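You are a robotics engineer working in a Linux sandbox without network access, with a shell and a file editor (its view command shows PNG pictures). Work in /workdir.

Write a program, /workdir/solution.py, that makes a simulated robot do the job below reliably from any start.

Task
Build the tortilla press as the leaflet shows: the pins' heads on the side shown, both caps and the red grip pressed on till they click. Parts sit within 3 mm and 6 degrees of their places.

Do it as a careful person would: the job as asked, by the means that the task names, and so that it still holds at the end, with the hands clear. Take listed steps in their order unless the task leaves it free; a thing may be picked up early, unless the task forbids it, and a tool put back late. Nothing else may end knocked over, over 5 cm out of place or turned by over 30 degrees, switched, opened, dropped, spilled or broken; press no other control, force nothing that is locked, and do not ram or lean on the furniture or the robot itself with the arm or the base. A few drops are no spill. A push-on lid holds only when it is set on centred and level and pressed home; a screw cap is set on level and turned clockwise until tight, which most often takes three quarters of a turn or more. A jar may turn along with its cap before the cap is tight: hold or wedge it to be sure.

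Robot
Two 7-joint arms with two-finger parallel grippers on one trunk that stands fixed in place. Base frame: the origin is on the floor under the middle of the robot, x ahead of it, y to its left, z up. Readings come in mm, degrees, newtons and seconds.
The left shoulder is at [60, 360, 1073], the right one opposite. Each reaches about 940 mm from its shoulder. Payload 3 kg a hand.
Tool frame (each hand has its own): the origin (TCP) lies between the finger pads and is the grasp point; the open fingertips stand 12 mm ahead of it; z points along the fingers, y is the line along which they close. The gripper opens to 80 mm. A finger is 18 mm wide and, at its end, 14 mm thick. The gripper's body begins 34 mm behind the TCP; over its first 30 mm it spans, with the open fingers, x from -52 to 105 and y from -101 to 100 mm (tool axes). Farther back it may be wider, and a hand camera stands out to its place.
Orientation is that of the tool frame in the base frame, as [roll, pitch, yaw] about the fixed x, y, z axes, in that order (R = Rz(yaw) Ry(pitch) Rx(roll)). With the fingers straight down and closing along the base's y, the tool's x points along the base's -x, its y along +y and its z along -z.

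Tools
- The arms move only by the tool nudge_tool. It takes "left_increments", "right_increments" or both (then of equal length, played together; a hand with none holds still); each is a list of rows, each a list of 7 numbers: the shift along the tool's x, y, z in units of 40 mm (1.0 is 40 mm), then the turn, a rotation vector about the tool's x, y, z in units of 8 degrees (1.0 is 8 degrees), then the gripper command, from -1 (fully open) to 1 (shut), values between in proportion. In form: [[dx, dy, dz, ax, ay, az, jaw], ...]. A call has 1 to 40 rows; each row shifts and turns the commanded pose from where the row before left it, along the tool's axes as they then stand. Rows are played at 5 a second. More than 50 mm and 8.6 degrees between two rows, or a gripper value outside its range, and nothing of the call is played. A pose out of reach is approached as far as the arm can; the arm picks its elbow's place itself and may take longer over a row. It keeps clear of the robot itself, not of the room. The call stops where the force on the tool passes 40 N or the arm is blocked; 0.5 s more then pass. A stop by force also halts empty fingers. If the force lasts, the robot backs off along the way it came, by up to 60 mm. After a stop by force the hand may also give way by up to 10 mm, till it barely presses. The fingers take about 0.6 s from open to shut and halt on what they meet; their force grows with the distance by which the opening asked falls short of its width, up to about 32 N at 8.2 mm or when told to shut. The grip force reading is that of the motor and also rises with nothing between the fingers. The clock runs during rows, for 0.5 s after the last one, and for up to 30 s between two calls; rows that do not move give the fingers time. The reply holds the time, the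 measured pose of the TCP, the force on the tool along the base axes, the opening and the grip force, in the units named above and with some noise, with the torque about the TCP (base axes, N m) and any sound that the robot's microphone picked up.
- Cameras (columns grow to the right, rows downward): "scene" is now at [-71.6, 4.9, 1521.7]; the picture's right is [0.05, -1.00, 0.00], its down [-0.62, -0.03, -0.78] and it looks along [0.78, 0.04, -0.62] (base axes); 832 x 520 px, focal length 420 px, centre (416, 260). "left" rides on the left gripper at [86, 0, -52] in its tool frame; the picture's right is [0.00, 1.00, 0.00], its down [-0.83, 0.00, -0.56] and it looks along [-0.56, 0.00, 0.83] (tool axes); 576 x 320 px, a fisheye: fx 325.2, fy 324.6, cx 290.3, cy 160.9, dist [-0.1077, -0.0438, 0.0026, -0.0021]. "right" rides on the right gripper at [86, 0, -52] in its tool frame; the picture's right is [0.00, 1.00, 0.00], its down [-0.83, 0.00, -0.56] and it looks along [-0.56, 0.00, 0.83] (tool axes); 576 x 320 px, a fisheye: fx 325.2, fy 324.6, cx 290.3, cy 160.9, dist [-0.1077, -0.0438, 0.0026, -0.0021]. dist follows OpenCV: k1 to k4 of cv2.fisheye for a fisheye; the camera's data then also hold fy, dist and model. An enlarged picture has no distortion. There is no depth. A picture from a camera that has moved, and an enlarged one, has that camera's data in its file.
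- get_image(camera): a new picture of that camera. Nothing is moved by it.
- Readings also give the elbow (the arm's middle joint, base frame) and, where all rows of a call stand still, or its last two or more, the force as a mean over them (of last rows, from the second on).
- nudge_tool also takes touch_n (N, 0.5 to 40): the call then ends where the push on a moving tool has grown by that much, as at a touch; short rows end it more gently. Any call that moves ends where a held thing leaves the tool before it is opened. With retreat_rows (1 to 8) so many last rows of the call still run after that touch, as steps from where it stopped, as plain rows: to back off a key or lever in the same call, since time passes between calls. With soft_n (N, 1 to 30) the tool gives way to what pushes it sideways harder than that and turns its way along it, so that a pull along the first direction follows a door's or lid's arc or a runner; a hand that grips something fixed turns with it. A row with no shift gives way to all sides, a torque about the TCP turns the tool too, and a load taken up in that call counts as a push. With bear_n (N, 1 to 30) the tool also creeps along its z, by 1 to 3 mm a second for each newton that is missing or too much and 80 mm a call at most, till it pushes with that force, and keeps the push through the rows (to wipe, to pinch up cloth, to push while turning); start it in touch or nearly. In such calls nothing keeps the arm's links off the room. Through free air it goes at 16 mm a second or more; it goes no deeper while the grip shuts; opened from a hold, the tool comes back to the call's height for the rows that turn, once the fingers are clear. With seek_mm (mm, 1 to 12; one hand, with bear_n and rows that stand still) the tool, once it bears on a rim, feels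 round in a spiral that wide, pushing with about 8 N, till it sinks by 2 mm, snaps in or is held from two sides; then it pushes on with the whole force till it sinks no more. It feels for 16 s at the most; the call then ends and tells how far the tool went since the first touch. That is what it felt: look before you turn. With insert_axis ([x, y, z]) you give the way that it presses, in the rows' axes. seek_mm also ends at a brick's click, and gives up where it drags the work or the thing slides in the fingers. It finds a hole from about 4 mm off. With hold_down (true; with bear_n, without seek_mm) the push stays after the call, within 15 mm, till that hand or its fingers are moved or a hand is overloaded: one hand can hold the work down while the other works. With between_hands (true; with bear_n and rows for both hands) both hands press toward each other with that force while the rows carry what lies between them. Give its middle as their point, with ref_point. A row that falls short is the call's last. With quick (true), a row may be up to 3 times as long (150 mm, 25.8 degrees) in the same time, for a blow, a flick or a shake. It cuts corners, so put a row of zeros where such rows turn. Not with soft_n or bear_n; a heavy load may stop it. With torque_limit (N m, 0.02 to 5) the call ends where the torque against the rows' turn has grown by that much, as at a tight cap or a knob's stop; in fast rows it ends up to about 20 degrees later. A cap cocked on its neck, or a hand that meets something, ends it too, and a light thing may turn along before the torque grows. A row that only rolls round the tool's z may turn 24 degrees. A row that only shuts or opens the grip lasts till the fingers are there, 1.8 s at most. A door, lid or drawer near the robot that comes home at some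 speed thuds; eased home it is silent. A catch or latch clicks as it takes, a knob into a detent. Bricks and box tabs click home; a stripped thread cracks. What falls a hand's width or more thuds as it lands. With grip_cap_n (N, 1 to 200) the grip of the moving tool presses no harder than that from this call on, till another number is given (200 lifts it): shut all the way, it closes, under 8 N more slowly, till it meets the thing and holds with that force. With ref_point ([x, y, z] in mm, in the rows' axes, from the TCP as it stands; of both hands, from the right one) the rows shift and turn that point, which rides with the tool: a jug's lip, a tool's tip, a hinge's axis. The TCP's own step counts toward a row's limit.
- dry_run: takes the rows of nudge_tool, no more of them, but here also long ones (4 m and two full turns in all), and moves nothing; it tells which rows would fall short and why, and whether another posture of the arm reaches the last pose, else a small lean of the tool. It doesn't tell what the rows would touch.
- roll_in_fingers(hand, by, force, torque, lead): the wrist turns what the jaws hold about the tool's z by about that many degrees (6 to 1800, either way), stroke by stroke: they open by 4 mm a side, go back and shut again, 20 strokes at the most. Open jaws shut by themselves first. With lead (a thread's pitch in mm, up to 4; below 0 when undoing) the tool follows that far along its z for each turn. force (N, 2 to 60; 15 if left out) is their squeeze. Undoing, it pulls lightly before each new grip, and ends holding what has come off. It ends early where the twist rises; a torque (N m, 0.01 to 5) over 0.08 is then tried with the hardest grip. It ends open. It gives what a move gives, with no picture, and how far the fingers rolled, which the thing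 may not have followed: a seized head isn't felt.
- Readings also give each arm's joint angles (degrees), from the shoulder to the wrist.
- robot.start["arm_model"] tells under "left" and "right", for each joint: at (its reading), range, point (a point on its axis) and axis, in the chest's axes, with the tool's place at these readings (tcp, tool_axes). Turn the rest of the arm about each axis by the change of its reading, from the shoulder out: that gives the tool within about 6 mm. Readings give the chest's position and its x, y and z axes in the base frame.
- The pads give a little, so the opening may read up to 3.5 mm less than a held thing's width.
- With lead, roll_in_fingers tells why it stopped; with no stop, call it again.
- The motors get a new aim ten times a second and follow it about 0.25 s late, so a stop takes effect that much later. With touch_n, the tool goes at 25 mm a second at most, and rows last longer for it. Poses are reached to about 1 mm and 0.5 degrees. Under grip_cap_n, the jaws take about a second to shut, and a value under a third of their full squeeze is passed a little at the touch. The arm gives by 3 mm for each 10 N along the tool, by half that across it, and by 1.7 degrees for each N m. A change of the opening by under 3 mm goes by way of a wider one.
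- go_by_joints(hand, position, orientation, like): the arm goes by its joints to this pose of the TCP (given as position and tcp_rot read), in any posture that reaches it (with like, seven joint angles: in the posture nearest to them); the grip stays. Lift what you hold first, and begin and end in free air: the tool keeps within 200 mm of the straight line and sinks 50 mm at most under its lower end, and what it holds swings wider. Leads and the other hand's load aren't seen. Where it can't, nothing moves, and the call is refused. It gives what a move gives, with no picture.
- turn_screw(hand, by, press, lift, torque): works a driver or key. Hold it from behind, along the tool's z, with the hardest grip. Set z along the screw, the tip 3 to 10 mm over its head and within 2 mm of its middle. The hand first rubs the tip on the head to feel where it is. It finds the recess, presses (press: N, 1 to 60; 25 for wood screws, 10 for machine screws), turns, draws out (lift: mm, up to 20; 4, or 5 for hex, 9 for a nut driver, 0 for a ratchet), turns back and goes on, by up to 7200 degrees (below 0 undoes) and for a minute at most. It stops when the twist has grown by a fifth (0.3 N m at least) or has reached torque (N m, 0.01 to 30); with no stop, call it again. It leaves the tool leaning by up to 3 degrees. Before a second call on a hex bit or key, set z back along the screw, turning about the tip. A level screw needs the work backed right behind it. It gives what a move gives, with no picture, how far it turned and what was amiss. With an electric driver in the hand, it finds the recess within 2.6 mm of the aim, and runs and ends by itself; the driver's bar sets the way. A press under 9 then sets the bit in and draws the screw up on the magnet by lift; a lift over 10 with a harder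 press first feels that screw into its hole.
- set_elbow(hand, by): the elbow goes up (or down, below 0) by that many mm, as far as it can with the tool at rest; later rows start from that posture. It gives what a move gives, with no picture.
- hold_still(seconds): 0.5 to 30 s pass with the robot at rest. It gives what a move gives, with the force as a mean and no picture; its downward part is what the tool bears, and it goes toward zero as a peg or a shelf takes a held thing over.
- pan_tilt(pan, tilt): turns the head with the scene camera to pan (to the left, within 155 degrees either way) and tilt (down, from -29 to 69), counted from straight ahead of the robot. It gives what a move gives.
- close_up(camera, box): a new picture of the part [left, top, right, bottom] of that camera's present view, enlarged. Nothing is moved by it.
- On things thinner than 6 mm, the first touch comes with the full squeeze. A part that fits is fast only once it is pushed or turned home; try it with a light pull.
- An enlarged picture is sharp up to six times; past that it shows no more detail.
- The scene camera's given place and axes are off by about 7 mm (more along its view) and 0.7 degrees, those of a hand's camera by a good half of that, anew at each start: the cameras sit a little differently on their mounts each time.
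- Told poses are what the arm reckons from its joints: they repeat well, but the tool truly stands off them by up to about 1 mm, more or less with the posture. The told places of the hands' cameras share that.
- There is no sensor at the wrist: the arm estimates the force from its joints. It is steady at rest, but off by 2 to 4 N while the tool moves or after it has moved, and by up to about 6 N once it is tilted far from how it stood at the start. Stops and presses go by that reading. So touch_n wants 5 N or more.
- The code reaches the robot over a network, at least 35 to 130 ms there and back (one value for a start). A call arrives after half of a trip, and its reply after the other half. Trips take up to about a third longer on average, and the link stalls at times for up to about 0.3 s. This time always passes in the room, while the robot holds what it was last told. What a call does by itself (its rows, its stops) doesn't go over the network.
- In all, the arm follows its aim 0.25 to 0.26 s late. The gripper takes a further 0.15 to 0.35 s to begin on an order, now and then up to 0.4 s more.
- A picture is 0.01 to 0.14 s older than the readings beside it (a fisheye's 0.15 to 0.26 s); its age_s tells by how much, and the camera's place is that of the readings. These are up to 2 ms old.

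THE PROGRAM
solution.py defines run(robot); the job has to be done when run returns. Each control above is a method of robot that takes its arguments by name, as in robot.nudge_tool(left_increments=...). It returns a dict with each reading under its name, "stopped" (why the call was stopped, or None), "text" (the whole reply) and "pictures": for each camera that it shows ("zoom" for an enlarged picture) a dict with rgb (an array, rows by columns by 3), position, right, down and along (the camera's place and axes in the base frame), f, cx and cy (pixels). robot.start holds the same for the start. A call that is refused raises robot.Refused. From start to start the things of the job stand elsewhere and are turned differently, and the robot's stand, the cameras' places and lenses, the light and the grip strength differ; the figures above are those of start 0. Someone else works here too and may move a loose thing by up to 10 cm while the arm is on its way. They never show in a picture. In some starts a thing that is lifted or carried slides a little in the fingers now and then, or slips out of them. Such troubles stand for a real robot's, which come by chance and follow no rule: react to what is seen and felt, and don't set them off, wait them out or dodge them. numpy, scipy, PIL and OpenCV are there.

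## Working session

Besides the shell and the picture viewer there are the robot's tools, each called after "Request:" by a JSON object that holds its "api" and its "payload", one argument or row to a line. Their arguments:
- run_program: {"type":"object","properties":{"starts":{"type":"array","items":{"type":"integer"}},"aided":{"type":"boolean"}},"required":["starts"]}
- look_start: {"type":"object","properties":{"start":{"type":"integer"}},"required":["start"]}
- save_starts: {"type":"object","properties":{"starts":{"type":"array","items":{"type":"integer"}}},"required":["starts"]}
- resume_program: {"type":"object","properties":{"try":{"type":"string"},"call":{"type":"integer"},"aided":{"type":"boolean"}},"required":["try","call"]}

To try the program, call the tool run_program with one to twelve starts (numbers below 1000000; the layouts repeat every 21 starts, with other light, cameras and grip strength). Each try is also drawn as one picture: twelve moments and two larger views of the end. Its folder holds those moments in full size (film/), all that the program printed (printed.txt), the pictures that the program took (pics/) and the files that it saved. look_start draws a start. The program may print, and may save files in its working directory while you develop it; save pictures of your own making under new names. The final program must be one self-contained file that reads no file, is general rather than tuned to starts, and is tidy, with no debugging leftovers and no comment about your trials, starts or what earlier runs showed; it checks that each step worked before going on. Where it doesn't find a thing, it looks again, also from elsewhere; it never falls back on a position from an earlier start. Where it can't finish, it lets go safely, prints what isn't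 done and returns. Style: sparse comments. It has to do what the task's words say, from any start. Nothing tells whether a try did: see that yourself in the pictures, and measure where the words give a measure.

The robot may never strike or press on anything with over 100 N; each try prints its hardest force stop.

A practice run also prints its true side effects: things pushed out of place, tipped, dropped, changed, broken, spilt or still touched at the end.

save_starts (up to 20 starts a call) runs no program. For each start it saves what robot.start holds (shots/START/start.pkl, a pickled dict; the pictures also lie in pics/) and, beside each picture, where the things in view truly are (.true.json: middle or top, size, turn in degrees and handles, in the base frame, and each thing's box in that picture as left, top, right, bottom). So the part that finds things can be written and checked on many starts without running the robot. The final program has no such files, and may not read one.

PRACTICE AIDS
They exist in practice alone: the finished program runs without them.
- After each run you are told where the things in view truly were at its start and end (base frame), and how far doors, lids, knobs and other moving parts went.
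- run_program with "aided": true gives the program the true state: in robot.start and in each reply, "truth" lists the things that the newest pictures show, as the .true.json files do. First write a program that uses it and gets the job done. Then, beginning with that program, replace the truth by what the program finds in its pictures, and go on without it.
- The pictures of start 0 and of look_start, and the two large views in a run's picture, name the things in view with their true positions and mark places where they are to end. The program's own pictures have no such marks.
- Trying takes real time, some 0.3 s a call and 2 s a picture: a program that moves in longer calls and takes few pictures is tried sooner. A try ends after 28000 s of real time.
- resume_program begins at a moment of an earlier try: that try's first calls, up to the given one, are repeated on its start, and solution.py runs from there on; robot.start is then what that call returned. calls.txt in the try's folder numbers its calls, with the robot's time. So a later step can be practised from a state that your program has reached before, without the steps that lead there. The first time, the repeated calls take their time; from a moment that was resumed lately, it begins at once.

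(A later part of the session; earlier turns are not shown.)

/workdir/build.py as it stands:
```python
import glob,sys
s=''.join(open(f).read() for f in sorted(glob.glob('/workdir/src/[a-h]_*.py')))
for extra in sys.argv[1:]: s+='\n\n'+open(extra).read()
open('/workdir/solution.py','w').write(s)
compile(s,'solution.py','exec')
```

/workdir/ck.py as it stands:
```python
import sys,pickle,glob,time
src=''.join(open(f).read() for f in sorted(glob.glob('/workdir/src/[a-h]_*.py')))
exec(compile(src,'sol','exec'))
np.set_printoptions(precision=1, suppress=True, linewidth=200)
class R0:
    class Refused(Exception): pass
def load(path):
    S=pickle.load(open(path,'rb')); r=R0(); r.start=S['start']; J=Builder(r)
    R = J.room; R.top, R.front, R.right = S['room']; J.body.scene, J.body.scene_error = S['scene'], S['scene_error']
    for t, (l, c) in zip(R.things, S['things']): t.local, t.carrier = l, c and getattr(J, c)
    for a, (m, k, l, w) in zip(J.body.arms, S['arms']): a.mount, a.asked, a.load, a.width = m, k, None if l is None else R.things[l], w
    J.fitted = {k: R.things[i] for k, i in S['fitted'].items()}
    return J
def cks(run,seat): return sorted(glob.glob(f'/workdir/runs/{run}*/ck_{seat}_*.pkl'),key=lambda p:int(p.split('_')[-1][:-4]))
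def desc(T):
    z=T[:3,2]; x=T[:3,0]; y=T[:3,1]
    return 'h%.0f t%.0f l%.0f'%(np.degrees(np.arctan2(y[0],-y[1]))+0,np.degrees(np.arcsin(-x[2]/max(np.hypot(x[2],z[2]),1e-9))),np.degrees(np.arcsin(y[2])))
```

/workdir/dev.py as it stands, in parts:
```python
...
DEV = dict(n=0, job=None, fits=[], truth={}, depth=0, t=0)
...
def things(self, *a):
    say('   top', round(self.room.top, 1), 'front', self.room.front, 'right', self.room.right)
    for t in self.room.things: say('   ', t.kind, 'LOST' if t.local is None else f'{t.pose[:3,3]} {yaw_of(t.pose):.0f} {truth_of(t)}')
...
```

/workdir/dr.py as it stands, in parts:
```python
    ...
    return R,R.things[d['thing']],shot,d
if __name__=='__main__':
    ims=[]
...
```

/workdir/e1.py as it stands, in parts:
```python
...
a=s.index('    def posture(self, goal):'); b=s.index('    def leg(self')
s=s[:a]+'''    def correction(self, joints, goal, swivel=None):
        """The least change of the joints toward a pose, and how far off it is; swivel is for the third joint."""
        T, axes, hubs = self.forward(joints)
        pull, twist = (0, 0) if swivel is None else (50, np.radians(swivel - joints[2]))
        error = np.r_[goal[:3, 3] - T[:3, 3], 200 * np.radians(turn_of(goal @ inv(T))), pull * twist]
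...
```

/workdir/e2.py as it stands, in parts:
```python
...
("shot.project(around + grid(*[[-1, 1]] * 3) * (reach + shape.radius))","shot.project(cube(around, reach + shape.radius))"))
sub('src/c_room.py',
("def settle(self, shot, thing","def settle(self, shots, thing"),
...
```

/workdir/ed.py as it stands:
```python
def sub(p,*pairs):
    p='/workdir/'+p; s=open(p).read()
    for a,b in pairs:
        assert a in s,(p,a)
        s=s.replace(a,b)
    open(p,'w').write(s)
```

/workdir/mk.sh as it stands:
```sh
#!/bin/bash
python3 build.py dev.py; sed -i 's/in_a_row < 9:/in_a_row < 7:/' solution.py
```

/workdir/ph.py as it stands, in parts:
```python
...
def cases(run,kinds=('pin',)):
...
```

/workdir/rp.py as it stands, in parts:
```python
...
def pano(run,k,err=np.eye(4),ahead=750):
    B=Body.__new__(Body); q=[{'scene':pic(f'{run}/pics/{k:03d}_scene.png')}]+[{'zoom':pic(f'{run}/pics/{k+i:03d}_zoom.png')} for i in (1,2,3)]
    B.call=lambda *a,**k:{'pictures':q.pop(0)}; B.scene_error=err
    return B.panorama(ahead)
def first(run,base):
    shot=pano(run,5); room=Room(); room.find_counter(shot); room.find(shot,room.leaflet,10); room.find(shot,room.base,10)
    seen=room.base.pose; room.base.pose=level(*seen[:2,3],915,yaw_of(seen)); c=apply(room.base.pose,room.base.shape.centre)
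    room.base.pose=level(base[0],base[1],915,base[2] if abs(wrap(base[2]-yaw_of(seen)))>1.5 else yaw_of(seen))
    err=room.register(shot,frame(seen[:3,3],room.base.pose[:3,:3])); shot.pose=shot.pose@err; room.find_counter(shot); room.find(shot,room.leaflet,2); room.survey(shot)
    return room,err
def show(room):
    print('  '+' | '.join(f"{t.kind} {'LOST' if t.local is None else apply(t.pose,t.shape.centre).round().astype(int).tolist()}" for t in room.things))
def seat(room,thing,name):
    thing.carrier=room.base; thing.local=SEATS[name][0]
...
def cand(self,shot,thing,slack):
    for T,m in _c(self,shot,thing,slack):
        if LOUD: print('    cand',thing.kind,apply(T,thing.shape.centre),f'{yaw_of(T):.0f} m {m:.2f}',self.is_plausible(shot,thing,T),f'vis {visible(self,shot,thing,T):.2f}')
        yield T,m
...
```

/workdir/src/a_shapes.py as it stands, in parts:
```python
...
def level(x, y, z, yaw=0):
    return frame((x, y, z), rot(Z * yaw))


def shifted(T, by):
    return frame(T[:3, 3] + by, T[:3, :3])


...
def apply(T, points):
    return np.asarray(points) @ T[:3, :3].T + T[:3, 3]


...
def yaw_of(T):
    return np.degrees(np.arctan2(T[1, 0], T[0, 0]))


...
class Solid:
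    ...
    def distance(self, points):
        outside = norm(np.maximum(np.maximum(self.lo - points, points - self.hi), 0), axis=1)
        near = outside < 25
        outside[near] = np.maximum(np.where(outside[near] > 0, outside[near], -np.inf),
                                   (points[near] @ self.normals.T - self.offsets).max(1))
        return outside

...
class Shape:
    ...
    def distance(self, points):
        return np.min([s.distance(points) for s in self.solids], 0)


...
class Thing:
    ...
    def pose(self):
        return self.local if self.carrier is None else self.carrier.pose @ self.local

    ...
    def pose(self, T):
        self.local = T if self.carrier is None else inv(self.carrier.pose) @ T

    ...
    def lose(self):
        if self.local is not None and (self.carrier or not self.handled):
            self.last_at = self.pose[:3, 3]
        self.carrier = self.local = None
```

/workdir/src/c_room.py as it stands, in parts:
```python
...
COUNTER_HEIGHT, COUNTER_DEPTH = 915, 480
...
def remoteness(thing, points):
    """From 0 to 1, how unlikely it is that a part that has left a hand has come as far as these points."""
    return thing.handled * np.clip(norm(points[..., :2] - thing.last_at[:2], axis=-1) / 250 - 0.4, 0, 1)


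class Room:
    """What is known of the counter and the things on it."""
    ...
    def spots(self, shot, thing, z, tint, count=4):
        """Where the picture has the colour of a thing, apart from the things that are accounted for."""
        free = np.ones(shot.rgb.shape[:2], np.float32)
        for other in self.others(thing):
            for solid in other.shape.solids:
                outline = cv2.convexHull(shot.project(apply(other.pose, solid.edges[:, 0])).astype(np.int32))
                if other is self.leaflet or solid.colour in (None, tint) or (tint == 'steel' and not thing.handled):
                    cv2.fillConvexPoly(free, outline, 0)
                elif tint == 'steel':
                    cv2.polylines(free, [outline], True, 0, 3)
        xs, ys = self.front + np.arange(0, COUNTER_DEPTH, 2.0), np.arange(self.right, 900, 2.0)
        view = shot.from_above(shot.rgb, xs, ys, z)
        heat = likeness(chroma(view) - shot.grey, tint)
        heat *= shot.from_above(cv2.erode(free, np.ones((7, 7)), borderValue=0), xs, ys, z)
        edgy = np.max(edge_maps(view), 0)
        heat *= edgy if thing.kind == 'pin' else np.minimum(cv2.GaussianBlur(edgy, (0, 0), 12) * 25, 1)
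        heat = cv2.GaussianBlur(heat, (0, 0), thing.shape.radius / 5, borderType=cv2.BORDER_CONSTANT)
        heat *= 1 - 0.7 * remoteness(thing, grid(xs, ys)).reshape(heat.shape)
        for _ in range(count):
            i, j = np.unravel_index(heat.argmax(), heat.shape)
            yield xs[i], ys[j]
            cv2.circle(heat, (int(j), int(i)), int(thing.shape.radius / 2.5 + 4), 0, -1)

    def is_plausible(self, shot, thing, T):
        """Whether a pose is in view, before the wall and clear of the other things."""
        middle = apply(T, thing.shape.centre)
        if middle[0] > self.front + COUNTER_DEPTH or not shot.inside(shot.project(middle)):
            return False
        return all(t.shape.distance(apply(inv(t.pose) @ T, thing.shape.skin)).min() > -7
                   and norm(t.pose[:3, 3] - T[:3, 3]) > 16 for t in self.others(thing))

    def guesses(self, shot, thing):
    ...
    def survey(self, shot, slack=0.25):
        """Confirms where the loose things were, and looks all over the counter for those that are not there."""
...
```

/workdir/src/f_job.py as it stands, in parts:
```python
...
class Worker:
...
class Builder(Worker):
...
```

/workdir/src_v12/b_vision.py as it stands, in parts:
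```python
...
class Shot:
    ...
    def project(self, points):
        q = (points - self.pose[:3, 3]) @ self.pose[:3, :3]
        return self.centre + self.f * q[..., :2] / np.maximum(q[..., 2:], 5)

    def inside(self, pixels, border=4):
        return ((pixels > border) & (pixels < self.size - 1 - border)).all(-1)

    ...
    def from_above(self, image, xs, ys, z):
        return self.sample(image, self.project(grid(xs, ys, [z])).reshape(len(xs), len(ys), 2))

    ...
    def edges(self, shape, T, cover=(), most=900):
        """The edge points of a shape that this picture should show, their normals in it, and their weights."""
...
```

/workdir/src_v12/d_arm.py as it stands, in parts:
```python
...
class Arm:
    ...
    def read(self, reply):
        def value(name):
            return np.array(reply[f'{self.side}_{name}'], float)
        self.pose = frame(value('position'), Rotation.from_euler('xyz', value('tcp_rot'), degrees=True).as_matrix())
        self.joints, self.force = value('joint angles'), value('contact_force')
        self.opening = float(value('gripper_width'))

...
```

```bash
cd /workdir && grep -v "match\|fit " runs/040_start93/printed.txt | grep -m1 -B6 -A36 "left the tool" | cut -c1-170; ls runs/040_start93 runs/040_start93/pics | grep -v "zoom\|json" | tr '\n' ' '
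```

```text
[323 652s] inspect right grip 5
[324 652s]    -> [ 724.5 -195.5  929.8] -23.6 err [-0.5 -0.5  0.8] yaw 0 tilt 90
[328 660s]   nudge 11 {'touch_n': 8} r [ 719.7 -193.9  931.9] F[2.5 2.1 0.8] w43.8 
[331 665s]    holds grip w 27.3 [-5.2 -0.   2.1] joints [ 7.7 29.9  7.6 94.  -4.4 56.8 40.1]
[331 665s] press
[331 665s] slide_in right grip -3 -5.5
[332 670s]   nudge 40  r [ 643.4  -29.1 1076.2] F[1.8 1.6 1.6] w0.0 stopped in row 21 (right hand): the held thing left the tool; the comm heard: thud
[332 670s] SETBACK the right hand did not get to its place (stopped in row 21 (right hand): the held thing left the tool; the commanded pose is now the measured one)
Setback: the right hand did not get to its place (stopped in row 21 (right hand): the held thing left the tool; the commanded pose is now the measured one).
[332 670s] free_hands
[332 670s] SETBACK the grip has slipped out of the hand
[332 670s] let_go right
[335 678s] overview
[339 678s]    top 916.6 front 504.0 right -456.0
[339 678s]     leaflet [787.  366.2 917.8] 1 
[339 678s]     base [649.4  74.2 916.3] 3 err [0.2 0.2 2.5] yaw -1 tilt 0
[339 678s]     plate [631.5  73.6 948.9] 3 err [-0.5  0.6  0.9] yaw 0 tilt 0
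[339 678s]     block [702.7  76.9 984.1] -178 err [-0.3 -0.1  1.1] yaw -1 tilt 0
[339 678s]     lever [ 639.3   74.9 1010.3] 4 err [1.3 0.9 1.3] yaw -0 tilt 90
[339 678s]     grip [ 683.6 -106.6  930.5] -14 err [-0.4 -0.6  1.5] yaw -15 tilt 90
[339 678s]     rest [ 759.2 -299.5  916.6] 69 
[339 678s]     cap [538.  111.3 978.5] -87 err [0.  0.3 1.5] yaw 0 tilt 90
[339 678s]     cap [ 751.9  122.  1010.1] -86 err [-0.1 -2.   2.1] yaw 1 tilt 90
[339 678s]     pin [540.3  65.2 978.8] 93 err [ 0.3 -0.1  1.8] yaw 0 tilt 90
[339 678s]     pin [ 754.3   78.3 1010.1] 93 err [-0.7  1.   2.1] yaw -1 tilt 90
[339 678s] review
[339 678s] locate base
[340 683s] inspect left base 25 0.7
[343 683s]    -> [649.  74. 916.] 3.5 err [-0.1 -0.1  2.2] yaw -0 tilt 0
[343 683s] measure plate plate
[343 683s]    error plate True [ 0.1  0.7 -0. ] 0.42070943741512107 err [-0.8  0.5  0.6] yaw 0 tilt 0 | base err [-0.1 -0.1  2.2] yaw -0 tilt 0
[343 683s] measure pin low pin
[343 683s]    error low pin True [0.3 0.6 0. ] 0.9595680719098513 err [ 0.5 -0.2  1.6] yaw 0 tilt 90 | base err [-0.1 -0.1  2.2] yaw -0 tilt 0
[343 683s] measure cap low cap
[343 683s]    error low cap True [ 0.8  0.6 -0. ] 1.6036955658695218 err [0.1 0.4 1.2] yaw 1 tilt 90 | base err [-0.1 -0.1  2.2] yaw -0 tilt 0
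[343 683s] measure block block
[343 683s]    error block True [-0.4 -0.5  0. ] 1.0860218613427433 err [-0.6 -0.3  0.8] yaw -1 tilt 0 | base err [-0.1 -0.1  2.2] yaw -0 tilt 0
[343 683s] measure lever lever
[343 683s]    error lever True [0.8 1.5 0. ] 0.0431453658687655 err [0.9 0.8 1. ] yaw -0 tilt 90 | base err [-0.1 -0.1  2.2] yaw -0 tilt 0
[343 683s] measure pin high pin
[343 683s]    error high pin True [ 0.2  0.5 -0.2] 0.6050287513238352 err [-0.7  0.8  1.8] yaw -1 tilt 90 | base err [-0.1 -0.1  2.2] yaw -0 tilt 0
[343 683s] measure cap high cap
[343 683s]    error high cap True [ 0.3 -0.7  0. ] 0.484940897748324 err [-0.3 -0.9  1.7] yaw 1 tilt 90 | base err [-0.1 -0.1  2.2] yaw -0 tilt 0
runs/040_start93: calls.txt ck_block_167.pkl ck_block_186.pkl ck_grip_315.pkl ck_grip_343.pkl ck_high_cap_263.pkl ck_high_pin_243.pkl ck_lever_216.pkl ck_low_cap_111.pkl ck_low_pin_52.pkl ck_plate_12.pkl film film.png fits.pkl moves.pkl pics printed.txt solution.py  runs/040_start93/pics: 000_left.png 000_right.png 000_scene.png 006_scene.png 212_scene.png 380_scene.png 
```

```bash
cd /workdir && python3 - <<'E'
from ed import sub
sub('bs.py',("            if truth is not None: yield","""            sc=scenes[looks.index(j)]; ok=all(os.path.exists(f'{run}/pics/{int(os.path.basename(s)[:3])+d:03d}_zoom.json') for s in (sc,scenes[0]) for d in (1,2,3))
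            if truth is not None and ok: yield"""))
E
export OMP_NUM_THREADS=1; time ALL=1 python3 bs.py pin
```

```text
33
022_start33 432 pin truth [ 585. -253.  923.] from hand 23 then 2 now 2  1s
022_start37 247 pin truth [ 712. -118.  923.] from hand 39 then 9 now 12  18s
022_start37 272 pin truth [ 652. -121.  923.] from hand 39 then 9 now 5  1s
022_start53 117 pin truth [ 571. -255.  923.] from hand 45 then 1 now 1  1s
022_start53 307 pin truth [ 562. -267.  923.] from hand 50 then 1 now 1  1s
029_start54 228 pin truth [ 686. -232.  923.] from hand 132 then 2 now 2  1s
032_start45 400 pin truth [ 598. -244.  924.] from hand 44 then 1 now 1  30s
032_start55 209 pin truth [ 733. -334.  922.] from hand 44 then 2 now 3  1s
032_start55 269 pin truth [ 724. -301.  923.] from hand 44 then 4 now 4  3s
040_start94 96 pin truth [ 779. -321.  931.] from hand 44 then 2 now 3  3s
047_start0 101 pin truth [ 566. -170.  922.] from hand 331 then 4 now 504 [ 912. -537.  922.] 39s
047_start0 127 pin truth [ 586. -181.  923.] from hand 58 then 6 now 1  3s
047_start0 371 pin truth [ 650. -121.  922.] from hand 264 then 31 now 31 [650. -90. 923.] 40s
047_start0 414 pin truth [ 525. -120.  922.] from hand 167 then 1 now 1  34s
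047_start15 134 pin truth [ 635. -173.  923.] from hand 222 then 3 now 4  38s
047_start15 499 pin truth [624. -93. 923.] from hand 74 then 62 now 62 [619. -32. 923.] 1s
047_start15 536 pin truth [ 539. -132.  922.] from hand 133 then 4 now 4  33s
047_start19 140 pin truth [ 563. -131.  924.] from hand 70 then 7 now 1  2s
047_start19 310 pin truth [752. -37. 945.] from hand 153 then 34 now 15  20s
047_start19 339 pin truth [768. -33. 947.] from hand 48 then 37 now 51 [726. -63. 947.] 21s
047_start5 65 pin truth [ 670. -136.  923.] from hand 175 then 5 now 1  1s
047_start5 91 pin truth [632. -39. 923.] from hand 73 then 1 now 1  1s
047_start5 326 pin truth [739. -26. 922.] from hand 160 then 1 now 1  1s
047_start5 352 pin truth [715. -82. 923.] from hand 47 then 70 now 69 [681. -23. 923.] 39s
047_start8 152 pin truth [676. -49. 923.] from hand 286 then 36 now 39 [650. -24. 939.] 43s
047_start8 475 pin truth [789. -34. 923.] from hand 80 then 2 now 2  1s
047_start8 501 pin truth [781.   6. 923.] from hand 14 then 1 now 1  1s
ok 21 lost 0 of 27
real	3m21.009s
user	6m23.726s
sys	0m2.884s
```

```bash
cd /workdir && cat > rp1.py <<'E'
exec(open('rp.py').read())
run='runs/056_start137'
room,err=first(run,(698,74,170)); show(room)
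room.base.pose=level(646,128,915,0); T={}
for t in room.things: T.setdefault(t.kind,[]).append(t)
seat(room,room.plate,'plate'); seat(room,T['block'][0],'block'); seat(room,T['lever'][0],'lever'); seat(room,T['pin'][0],'low pin'); seat(room,max(T['cap'],key=lambda t:t.pose[0,3]),'low cap')
far=T['pin'][1]; far.handled=True; far.last_at=np.array([820.,-120,1000]); far.lose()
LOUD=True; t0=time.time()
shot=pano(run,324,err)
room.survey(shot); show(room)
print(time.time()-t0)
far.lose()
_b=cv2.GaussianBlur; H=[]
def gb(im,*a,**k):
    r=_b(im,*a,**k); H.append((im,r)); return r
cv2.GaussianBlur=gb
print(list(room.spots(shot,far,room.top+35,'steel',5)))
xs, ys = room.front + np.arange(0, COUNTER_DEPTH, 2.0), np.arange(room.right, 900, 2.0)
v=shot.from_above(shot.rgb,xs,ys,room.top+35)[...,::-1]
g=lambda a:cv2.cvtColor(np.clip(a/a.max()*255,0,255).astype(np.uint8),cv2.COLOR_GRAY2BGR)
cv2.imwrite('pics/a.png',cv2.resize(np.vstack([v.astype(np.uint8),g(H[-1][0]),g(H[-1][1])]),None,fx=1.5,fy=1.5))
E
python3 rp1.py
```

```text
  leaflet [888, 432, 1049] | base [698, 74, 971] | plate [661, 394, 940] | block [683, 587, 930] | lever [706, -60, 926] | grip [702, -154, 929] | rest [863, -154, 923] | cap [748, -224, 924] | cap [651, -280, 924] | pin [883, -131, 930] | pin [833, -155, 930]
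    cand pin [ 837.5 -155.8  926.1] 112 m 0.68 True vis 0.75
    cand pin [ 814.  -134.7  937.4] -65 m 0.44 True vis 1.00
    cand pin [967.4 -99.3 922.2] 85 m 0.40 True vis 1.00
    cand pin [ 889.3 -139.8  929.1] 117 m 0.25 True vis 0.90
    cand pin [ 833.9 -156.3  928.3] 115 m 0.70 True vis 0.79
  leaflet [888, 432, 1049] | base [646, 128, 971] | plate [628, 128, 973] | block [700, 128, 983] | lever [635, 128, 1009] | grip [702, -154, 929] | rest [863, -154, 923] | cap [537, 172, 977] | cap [651, -280, 924] | pin [537, 125, 978] | pin [834, -156, 928]
4.419206142425537
[(np.float64(916.0), np.float64(-174.0)), (np.float64(920.0), np.float64(-114.0)), (np.float64(918.0), np.float64(-66.0)), (np.float64(918.0), np.float64(-222.0)), (np.float64(920.0), np.float64(-18.0))]
```

View /workdir/pics/a.png

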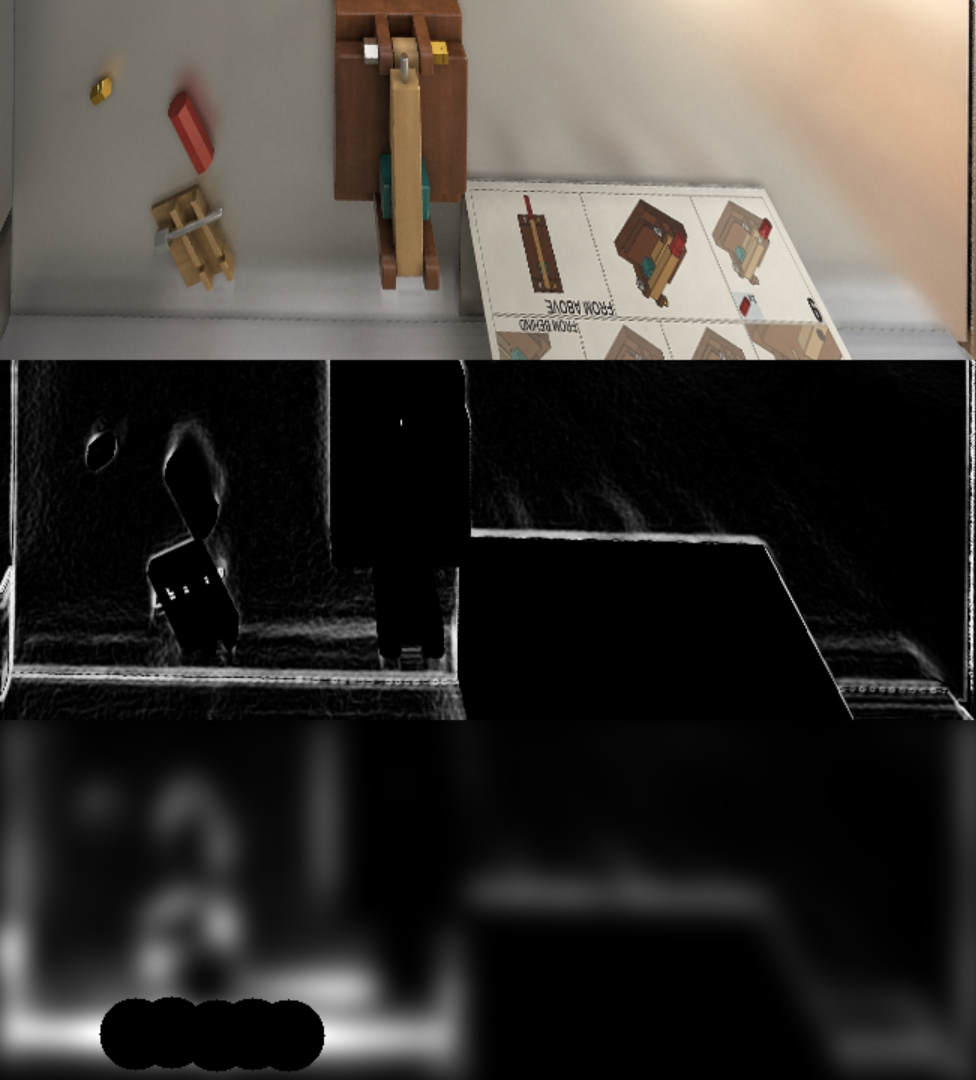

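```bash
cd /workdir && python3 - <<'E'
from ed import sub
sub('src/c_room.py',
("""        heat *= 1 - 0.7 * remoteness""","""        for line in ((1, 91), (91, 1)) if thing.kind == 'pin' else ():
            heat = cv2.morphologyEx(heat, cv2.MORPH_TOPHAT, np.ones(line))  # Long edges belong to the room.
        heat *= 1 - 0.7 * remoteness"""))
E
export OMP_NUM_THREADS=1; python3 rp1.py | tail -9; time ALL=1 python3 bs.py pin | cut -c1-110
```

```text
  leaflet [888, 432, 1049] | base [698, 74, 971] | plate [661, 394, 940] | block [683, 587, 930] | lever [706, -60, 926] | grip [702, -154, 929] | rest [863, -154, 923] | cap [748, -224, 924] | cap [651, -280, 924] | pin [883, -131, 930] | pin [833, -155, 930]
    cand pin [903.9  78.8 922.3] -81 m 0.52 True vis 0.64
    cand pin [ 883.6 -433.4  922.3] -25 m 0.44 True vis 1.00
    cand pin [ 836.3 -150.1  925.9] -59 m 0.51 True vis 0.77
    cand pin [ 889.3 -139.8  929.1] 117 m 0.25 True vis 0.90
    cand pin [ 833.9 -156.3  928.3] 115 m 0.70 True vis 0.79
  leaflet [888, 432, 1049] | base [646, 128, 971] | plate [628, 128, 973] | block [700, 128, 983] | lever [635, 128, 1009] | grip [702, -154, 929] | rest [863, -154, 923] | cap [537, 172, 977] | cap [651, -280, 924] | pin [537, 125, 978] | pin [834, -156, 928]
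3.930176258087158
[(np.float64(858.0), np.float64(58.0)), (np.float64(806.0), np.float64(-394.0)), (np.float64(772.0), np.float64(-106.0)), (np.float64(856.0), np.float64(10.0)), (np.float64(820.0), np.float64(-198.0))]
33
022_start33 432 pin truth [ 585. -253.  923.] from hand 23 then 2 now 2  1s
022_start37 247 pin truth [ 712. -118.  923.] from hand 39 then 9 now 12  20s
022_start37 272 pin truth [ 652. -121.  923.] from hand 39 then 9 now 6  1s
022_start53 117 pin truth [ 571. -255.  923.] from hand 45 then 1 now 1  1s
022_start53 307 pin truth [ 562. -267.  923.] from hand 50 then 1 now 1  1s
029_start54 228 pin truth [ 686. -232.  923.] from hand 132 then 2 now 2  1s
032_start45 400 pin truth [ 598. -244.  924.] from hand 44 then 1 now 1  34s
032_start55 209 pin truth [ 733. -334.  922.] from hand 44 then 2 now 3  1s
032_start55 269 pin truth [ 724. -301.  923.] from hand 44 then 4 now 4  4s
040_start94 96 pin truth [ 779. -321.  931.] from hand 44 then 2 now 3  3s
047_start0 101 pin truth [ 566. -170.  922.] from hand 331 then 4 now 1  34s
047_start0 127 pin truth [ 586. -181.  923.] from hand 58 then 6 now 1  1s
047_start0 371 pin truth [ 650. -121.  922.] from hand 264 then 31 now 31 [649. -90. 923.] 2s
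047_start0 414 pin truth [ 525. -120.  922.] from hand 167 then 1 now 1  31s
047_start15 134 pin truth [ 635. -173.  923.] from hand 222 then 3 now 3  2s
047_start15 499 pin truth [624. -93. 923.] from hand 74 then 62 now 62 [619. -32. 923.] 1s
047_start15 536 pin truth [ 539. -132.  922.] from hand 133 then 4 now 4  1s
047_start19 140 pin truth [ 563. -131.  924.] from hand 70 then 7 now 7  30s
047_start19 310 pin truth [752. -37. 945.] from hand 153 then 34 now 5  38s
047_start19 339 pin truth [768. -33. 947.] from hand 48 then 37 now 51 [726. -63. 947.] 21s
047_start5 65 pin truth [ 670. -136.  923.] from hand 175 then 5 now 1  1s
047_start5 91 pin truth [632. -39. 923.] from hand 73 then 1 now 1  1s
047_start5 326 pin truth [739. -26. 922.] from hand 160 then 1 now 1  1s
047_start5 352 pin truth [715. -82. 923.] from hand 47 then 70 now 68 [681. -23. 923.] 36s
047_start8 152 pin truth [676. -49. 923.] from hand 286 then 36 now 34 [655. -24. 934.] 38s
047_start8 475 pin truth [789. -34. 923.] from hand 80 then 2 now 2  1s
047_start8 501 pin truth [781.   6. 923.] from hand 14 then 1 now 1  1s
ok 22 lost 0 of 27
real	2m40.635s
user	5m13.803s
sys	0m2.727s
```

```bash
cd /workdir && export OMP_NUM_THREADS=1; time python3 bs.py cap,grip,block,lever,plate | cut -c1-120
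```

```text
106
021_start25 129 cap truth [562. -34. 926.] from hand 94 then 1 now 322 [832. 140. 951.] 4s
029_start44 333 grip truth [646.  14. 930.] from hand 82 then 1 now 160 [ 710. -133.  930.] 1s
029_start47 191 cap truth [ 624. -307.  925.] from hand 139 then 70 now 70 [ 605. -240.  925.] 1s
029_start48 365 cap truth [ 605. -100.  926.] from hand 48 then 1 now 232 [ 636. -330.  926.] 1s
029_start48 494 cap truth [617. -74. 926.] from hand 25 then 2 now 166 [521.  46. 988.] 2s
029_start48 534 cap truth [630. -63. 926.] from hand 26 then 1 now 267 [ 636. -330.  926.] 3s
029_start48 810 grip truth [603. 117. 930.] from hand 80 then 1 now 392 [ 624. -274.  930.] 26s
032_start67 521 grip truth [ 718. -103.  929.] from hand 40 then 64 now 64 [ 720. -167.  930.] 1s
032_start69 380 cap truth [ 653. -360.  925.] from hand 73 then 61 now 60 [ 652. -300.  924.] 1s
034_start73 122 cap truth [ 588. -315.  926.] from hand 307 then LOST now 442 [790.  78. 952.] 4s
043_start9 29 plate truth [767.  44. 984.] from hand 257 then 74 now 78 [ 698.   47. 1020.] 46s
043_start9 76 plate truth [759.  62. 984.] from hand 224 then 47 now 29 [736.  53. 999.] 47s
044_start11 249 lever truth [ 618.  122. 1010.] from hand 201 then 21 now 22  2s
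044_start12 341 cap truth [682. 236. 979.] from hand 255 then 95 now 95 [757. 259. 927.] 1s
047_start5 255 lever truth [770. -48. 926.] from hand 20 then 20 now 20  2s
ok 86 lost 0 of 101
real	7m57.576s
user	15m25.563s
sys	0m8.909s
```

```bash
cd /workdir && export OMP_NUM_THREADS=1; time SRC=src_v12 ALL=1 python3 bs.py cap,grip 021_start25:129 029_start44:333 029_start48 034_start73:122 | cut -c1-120
```

```text
7
021_start25 129 cap truth [562. -34. 926.] from hand 94 then 1 now 2  5s
029_start44 333 grip truth [646.  14. 930.] from hand 82 then 1 now 160 [ 710. -133.  930.] 1s
029_start48 365 cap truth [ 605. -100.  926.] from hand 48 then 1 now 232 [ 636. -330.  926.] 1s
029_start48 494 cap truth [617. -74. 926.] from hand 25 then 2 now 256 [ 636. -330.  926.] 1s
029_start48 534 cap truth [630. -63. 926.] from hand 26 then 1 now 267 [ 636. -330.  926.] 1s
029_start48 810 grip truth [603. 117. 930.] from hand 80 then 1 now 392 [ 624. -274.  930.] 1s
034_start73 122 cap truth [ 588. -315.  926.] from hand 307 then LOST now 146 [ 730. -289.  945.] 65s
ok 1 lost 0 of 7
real	1m12.839s
user	1m18.007s
sys	0m1.108s
```

```bash
cd /workdir && cat > bs1.py <<'E'
import sys
key=sys.argv[1]; sys.argv=['x','']
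exec(open('bs.py').read().split("if __name__")[0])
_c=Room.candidates
def cand(self,shot,thing,slack):
    im=shot.rgb.copy()
    for T,m in _c(self,shot,thing,slack):
        print('    cand',thing.kind,apply(T,thing.shape.centre),f'{yaw_of(T):.0f} m {m:.2f}',self.is_plausible(shot,thing,T),'remote %.2f'%remoteness(thing,T[:3,3]))
        p=shot.project(T[:3,3]); cv2.circle(im,tuple(p.astype(int)),25,(0,255,0),1); cv2.putText(im,'%.2f'%m,tuple(p.astype(int)+25),0,0.6,(0,255,0),1)
        cv2.imwrite('pics/a.png',im[500:1150,500:2000,::-1])
        yield T,m
Room.candidates=cand
for c in cases():
    if key in f'{c[0]}:{c[1]}': print(one(c)[2])
E
python3 bs1.py 021_start25:129
```

```text
    cand cap [ 619.3  115.4 1005.8] -91 m 0.39 True remote 0.00
    cand cap [658.1 -75.5 941.2] 168 m 0.38 True remote 0.13
    cand cap [832.  140.2 950.9] 103 m 0.99 True remote 0.57
021_start25 129 cap truth [562. -34. 926.] from hand 94 then 1 now 322 [832. 140. 951.] 4s
```

View /workdir/pics/a.png

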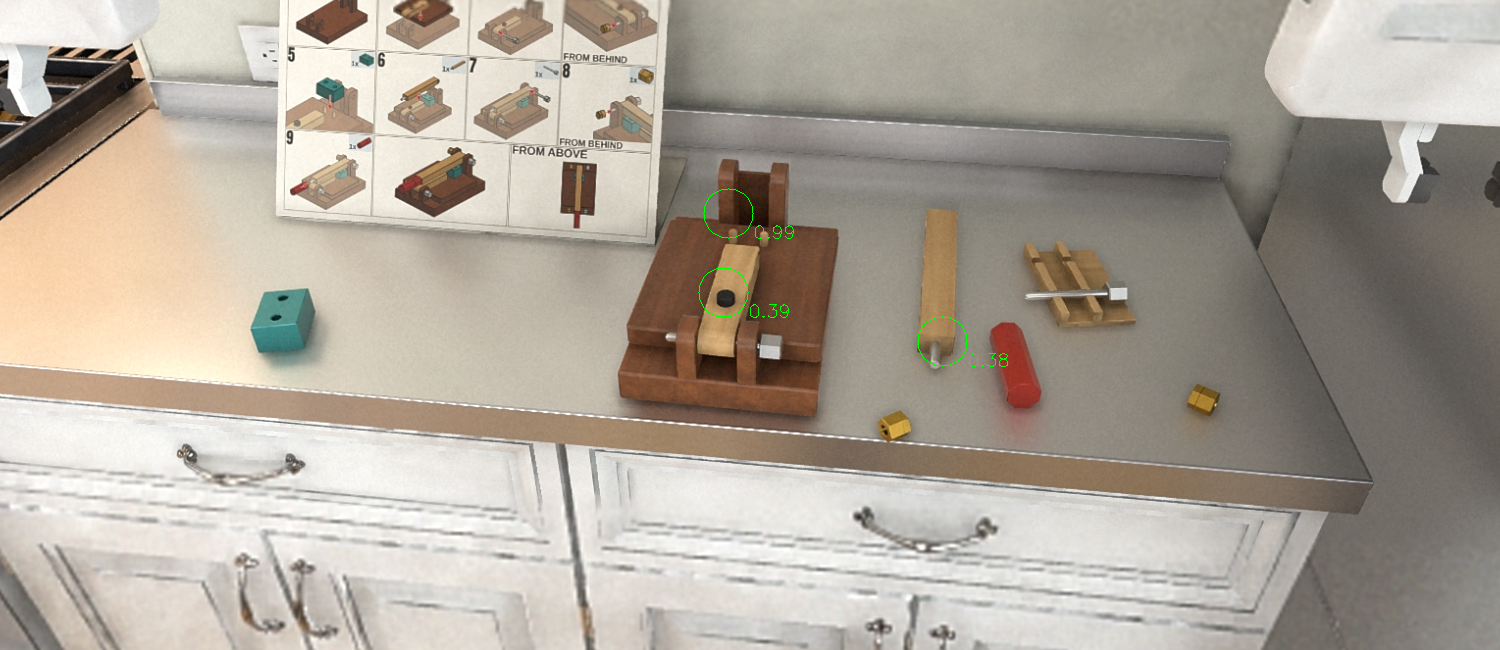

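```bash
cd /workdir && python3 - <<'E'
from ed import sub
sub('src/c_room.py',
("""        xs, ys = self.front + np.arange(0, COUNTER_DEPTH, 2.0), np.arange(self.right, 900, 2.0)
        view =""","""        edge = np.interp(z, (self.top, shot.pose[2, 3]), (self.front + 3, shot.pose[0, 3]))
        xs, ys = np.arange(edge, self.front + COUNTER_DEPTH, 2.0), np.arange(self.right, 900, 2.0)
        view ="""),
("""        \"\"\"Whether a pose is in view, before the wall and clear of the other things.\"\"\"
        middle = apply(T, thing.shape.centre)
        if middle[0] > self.front + COUNTER_DEPTH or not shot.inside(shot.project(middle)):
            return False
        return all(t.shape.distance(apply(inv(t.pose) @ T, thing.shape.skin)).min() > -7
                   and norm(t.pose[:3, 3] - T[:3, 3]) > 16 for t in self.others(thing))
""","""        \"\"\"Whether a pose is before the wall, well in view and clear of the other things.\"\"\"
        middle, others = apply(T, thing.shape.centre), self.others(thing)
        if middle[0] > self.front + COUNTER_DEPTH or not shot.inside(shot.project(middle)):
            return False
        shown, whole = (len(shot.edges(thing.shape, T, [(t.shape, t.pose) for t in ts])[0]) for ts in (others, ()))
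        return shown > 0.35 * whole and all(t.shape.distance(apply(inv(t.pose) @ T, thing.shape.skin)).min() > -7
                                            and norm(t.pose[:3, 3] - T[:3, 3]) > 16 for t in others)
"""))
E
export OMP_NUM_THREADS=1; python3 bs1.py 021_start25:129; ls runs | cut -c1-3 | uniq -c | tail -22 | tr '\n' ' '; time python3 sv.py 039,040,042,047 0.25
```

```text
    cand cap [561.5 -33.9 924.8] 129 m 0.72 True remote 0.00
021_start25 129 cap truth [562. -34. 926.] from hand 94 then 1 now 1  1s
      1 035       1 036       1 037       1 038      12 039      12 040      12 041      10 042       6 043       6 044       4 045       4 046       6 047       1 048       1 049       1 050      12 051       9 052       3 053       8 054       4 055      12 056 0.25 rms [2.1 1.2 0.8] [(88, 'pin', [-4.0, -4.0, 1.0]), (88, 'pin', [4.0, -3.0, 1.0]), (93, 'pin', [-6.0, 2.0, 2.0]), (1, 'plate', [99.0, 99.0, 99.0]), (1, 'lever', [-6.0, -1.0, 1.0]), (1, 'grip', [-8.0, -1.0, 1.0]), (1, 'cap', [-7.0, -1.0, 1.0]), (1, 'cap', [-8.0, -1.0, 1.0]), (1, 'pin', [-7.0, -2.0, 1.0]), (1, 'pin', [-7.0, -3.0, 1.0]), (107, 'lever', [21.0, -0.0, 1.0]), (4, 'pin', [-5.0, -3.0, 0.0]), (8, 'pin', [-5.0, 2.0, 1.0]), (8, 'pin', [-5.0, 2.0, 1.0]), (0, 'pin', [-9.0, 0.0, 0.0]), (15, 'plate', [-5.0, -1.0, 1.0]), (2, 'pin', [-5.0, 0.0, 0.0]), (2, 'pin', [-7.0, 0.0, 0.0]), (8, 'pin', [-4.0, 2.0, 2.0]), (8, 'pin', [-5.0, 2.0, 2.0])]
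real	3m31.743s
user	6m29.307s
sys	0m4.023s
```

```bash
cd /workdir && export OMP_NUM_THREADS=1; sed "1s#.*#exec(open('/workdir/ck.py').read().replace('/workdir/src/','/workdir/src_v12/'))#" sv.py > sv_old.py; time python3 sv_old.py 042 0.25
```

```text
0.25 rms [2.7 1.2 0.7] [(1, 'plate', [99.0, 99.0, 99.0]), (1, 'lever', [-6.0, -1.0, 1.0]), (1, 'grip', [-8.0, -1.0, 1.0]), (1, 'cap', [-7.0, -0.0, 1.0]), (1, 'cap', [-8.0, -1.0, 1.0]), (1, 'pin', [-8.0, -2.0, 1.0]), (1, 'pin', [-7.0, -3.0, 1.0]), (107, 'lever', [21.0, -0.0, 1.0]), (2, 'pin', [-6.0, 2.0, 0.0]), (4, 'pin', [-5.0, -3.0, 0.0]), (8, 'pin', [-5.0, 1.0, 1.0]), (8, 'pin', [-5.0, 2.0, 1.0])]
real	1m1.896s
user	1m48.195s
sys	0m1.506s
```

```bash
cd /workdir && cat > hook.py <<'E'
_pp = Worker.pinpoint_base
def pp2(self):
    try: _pp(self)
    except Setback:
        if any('slide_in' == x for x in DEV.get('been', [])): raise
Worker.pinpoint_base = pp2
_si = Builder.slide_in
def si2(self, *a):
    DEV['been'] = ['slide_in']; return _si(self, *a)
Builder.slide_in = si2
E
printf '\nlow pin\n' > dev.cfg; ./mk.sh
```

```text
(no output)
```

Request:
{"api": "run_program", "payload": {
  "starts": [143,141,136],
  "aided": true
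}}

```text
start 143: the program ran to its end; ended at 78 s after 40 calls; force stops 0; side effects: none; picture: runs/057_start143/film.png
truly, at the start (base frame, mm): press base middle [811.0, 135.0, 970.0], turned -2.0 degrees; top plate middle [616.0, 406.0, 940.0], turned -79.0 degrees; pressure block middle [708.0, 676.0, 930.0], turned -100.0 degrees; press lever middle [775.0, -26.0, 926.0], turned 176.0 degrees; pivot pin middle [803.0, -201.0, 930.0], turned 94.0 degrees; pivot pin middle [859.0, -197.0, 930.0], turned 94.0 degrees; lever grip middle [738.0, -112.0, 929.0], turned 166.0 degrees; pin cap middle [589.0, -54.0, 924.0], turned -25.0 degrees; pin cap middle [606.0, -107.0, 924.0], turned 18.0 degrees; tortilla press leaflet middle [873.0, 486.0, 1048.0], turned -94.0 degrees
truly, at the end (base frame, mm): press base middle [811.0, 135.0, 970.0], turned -2.0 degrees; top plate middle [793.0, 135.0, 973.0], turned -3.0 degrees; pressure block middle [708.0, 676.0, 930.0], turned -100.0 degrees; press lever middle [775.0, -26.0, 926.0], turned 176.0 degrees; pivot pin middle [803.0, -201.0, 930.0], turned 94.0 degrees; pivot pin middle [859.0, -197.0, 930.0], turned 94.0 degrees; lever grip middle [738.0, -112.0, 929.0], turned 166.0 degrees; pin cap middle [589.0, -54.0, 924.0], turned -25.0 degrees; pin cap middle [606.0, -107.0, 924.0], turned 18.0 degrees; tortilla press leaflet middle [873.0, 486.0, 1048.0], turned -94.0 degrees; pin rest middle [832.0, -212.0, 923.0], turned -86.0 degrees; wrap drawer middle [685.0, -24.0, 756.0], slid to 0.0 (shut 0.0, open 357.0); fridge door middle [351.0, -719.0, 1262.0], turned to 0.0 degrees (shut 0.0, open 112.0)
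truly, parts that move: fridge door turns from 0 (shut) to 112 (open) degrees: 0 at the start, 0 to 0 on the way, 0 at the end; wrap drawer slides from 0 (shut) to 357 (open) mm: 0 at the start, 0 to 0 on the way, 0 at the end; baking tool drawer slides from 0 (shut) to 357 (open) mm: 0 at the start, 0 to 0 on the way, 0 at the end
 0 tilt 0 | base err [ 0.8 -0.3  1.6] yaw -0 tilt 0
[40 78s] until
.......................................................................................................................................................................................................
.......................................................................................................................................................................................................
.......................................................................................................................................................................................................
.......................................................................................................................................................................................................
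.......................................................................................................................................................................................................
.......................................................................................................................................................................................................
.......................................................................................................................................................................................................
.......................................................................................................................................................................................................
.......................................................................................................................................................................................................
.......................................................................................................................................................................................................
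.......................................................................................................................................................................................................
.......................................................................................................................................................................................................

[40 78s] END 1 [] pp 0.8 cpu 15

start 141: the program ran to its end; ended at 103 s after 54 calls; force stops 0; side effects: none; picture: runs/057_start141/film.png
truly, at the start (base frame, mm): press base middle [755.0, 22.0, 970.0], turned 5.0 degrees; top plate middle [644.0, 267.0, 940.0], turned -69.0 degrees; pressure block middle [664.0, 503.0, 930.0], turned -172.0 degrees; press lever middle [759.0, -127.0, 926.0], turned 179.0 degrees; pivot pin middle [720.0, -308.0, 930.0], turned 102.0 degrees; pivot pin middle [775.0, -296.0, 930.0], turned 102.0 degrees; lever grip middle [617.0, -197.0, 929.0], turned 165.0 degrees; pin cap middle [621.0, -260.0, 924.0], turned -35.0 degrees; pin cap middle [573.0, -279.0, 924.0], turned -6.0 degrees; pin rest middle [750.0, -315.0, 923.0], turned -78.0 degrees; tortilla press leaflet middle [885.0, 365.0, 1048.0], turned -89.0 degrees
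truly, at the end (base frame, mm): press base middle [755.0, 22.0, 970.0], turned 5.0 degrees; top plate middle [739.0, 21.0, 973.0], turned 4.0 degrees; pressure block middle [664.0, 503.0, 930.0], turned -172.0 degrees; press lever middle [759.0, -127.0, 926.0], turned 179.0 degrees; pivot pin middle [720.0, -308.0, 930.0], turned 102.0 degrees; pivot pin middle [775.0, -296.0, 930.0], turned 102.0 degrees; lever grip middle [617.0, -197.0, 929.0], turned 165.0 degrees; pin cap middle [621.0, -260.0, 924.0], turned -35.0 degrees; pin cap middle [573.0, -279.0, 924.0], turned -6.0 degrees; pin rest middle [750.0, -315.0, 923.0], turned -78.0 degrees; wrap drawer middle [685.0, -124.0, 756.0], slid to 0.0 (shut 0.0, open 357.0); tortilla press leaflet middle [885.0, 365.0, 1048.0], turned -89.0 degrees
truly, parts that move: wrap drawer slides from 0 (shut) to 357 (open) mm: 0 at the start, 0 to 0 on the way, 0 at the end; baking tool drawer slides from 0 (shut) to 357 (open) mm: 0 at the start, 0 to 0 on the way, 0 at the end
] yaw -0 tilt 0
[54 102s] until
.......................................................................................................................................................................................................
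.......................................................................................................................................................................................................
.......................................................................................................................................................................................................
.......................................................................................................................................................................................................
.......................................................................................................................................................................................................
.......................................................................................................................................................................................................
.......................................................................................................................................................................................................
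.......................................................................................................................................................................................................
.......................................................................................................................................................................................................
.......................................................................................................................................................................................................
.......................................................................................................................................................................................................
.......................................................................................................................................................................................................

[54 102s] END 1 ['21 the plate is not where it was'] pp 1.9 cpu 17

start 136: the program ran to its end; ended at 69 s after 40 calls; force stops 0; side effects: none; picture: runs/057_start136/film.png
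truly, at the start (base frame, mm): press base middle [760.0, 13.0, 970.0], turned -1.0 degrees; top plate middle [642.0, 262.0, 940.0], turned 12.0 degrees; pressure block middle [595.0, 560.0, 930.0], turned 10.0 degrees; press lever middle [738.0, -133.0, 926.0], turned 179.0 degrees; pivot pin middle [734.0, -286.0, 930.0], turned 52.0 degrees; pivot pin middle [779.0, -320.0, 930.0], turned 52.0 degrees; lever grip middle [586.0, -199.0, 929.0], turned -167.0 degrees; pin cap middle [622.0, -255.0, 924.0], turned -34.0 degrees; pin cap middle [561.0, -321.0, 924.0], turned 13.0 degrees; tortilla press leaflet middle [879.0, 360.0, 1048.0], turned -90.0 degrees; pin rest middle [748.0, -314.0, 923.0], turned -128.0 degrees
truly, at the end (base frame, mm): press base middle [760.0, 13.0, 970.0], turned -1.0 degrees; top plate middle [744.0, 13.0, 973.0], turned -1.0 degrees; pressure block middle [595.0, 560.0, 930.0], turned 10.0 degrees; press lever middle [738.0, -133.0, 926.0], turned 179.0 degrees; pivot pin middle [734.0, -286.0, 930.0], turned 52.0 degrees; pivot pin middle [779.0, -320.0, 930.0], turned 52.0 degrees; lever grip middle [586.0, -199.0, 929.0], turned -167.0 degrees; pin cap middle [622.0, -255.0, 924.0], turned -34.0 degrees; pin cap middle [561.0, -321.0, 924.0], turned 13.0 degrees; pin rest middle [748.0, -314.0, 923.0], turned -128.0 degrees; wrap drawer middle [685.0, -124.0, 756.0], slid to 0.0 (shut 0.0, open 357.0); tortilla press leaflet middle [879.0, 360.0, 1048.0], turned -90.0 degrees
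truly, parts that move: wrap drawer slides from 0 (shut) to 357 (open) mm: 0 at the start, 0 to 0 on the way, 0 at the end; baking tool drawer slides from 0 (shut) to 357 (open) mm: 0 at the start, 0 to 0 on the way, 0 at the end
-0 tilt 0 | base err [ 0.8 -0.6  2.1] yaw -0 tilt 0
[40 69s] until
.......................................................................................................................................................................................................
.......................................................................................................................................................................................................
.......................................................................................................................................................................................................
.......................................................................................................................................................................................................
.......................................................................................................................................................................................................
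.......................................................................................................................................................................................................
.......................................................................................................................................................................................................
.......................................................................................................................................................................................................
.......................................................................................................................................................................................................
.......................................................................................................................................................................................................
.......................................................................................................................................................................................................
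.......................................................................................................................................................................................................

[40 69s] END 1 [] pp 1.9 cpu 13
```

```bash
cd /workdir && cat > hook.py <<'E'
_si = Builder.slide_in
def si2(self, *a):
    if not DEV.get('been'):
        DEV['been'] = 1; self.base.pose = shifted(self.base.pose, np.array([25., -80, 0]))
    return _si(self, *a)
Builder.slide_in = si2
E
printf '\nlow pin\n' > dev.cfg; sed -i "s/print(('.' \* 199 + '\\\\n') \* 12)/print(('.' * 199 + '\\\\n') * 12)/" dev.py; ./mk.sh
```

```text
(no output)
```

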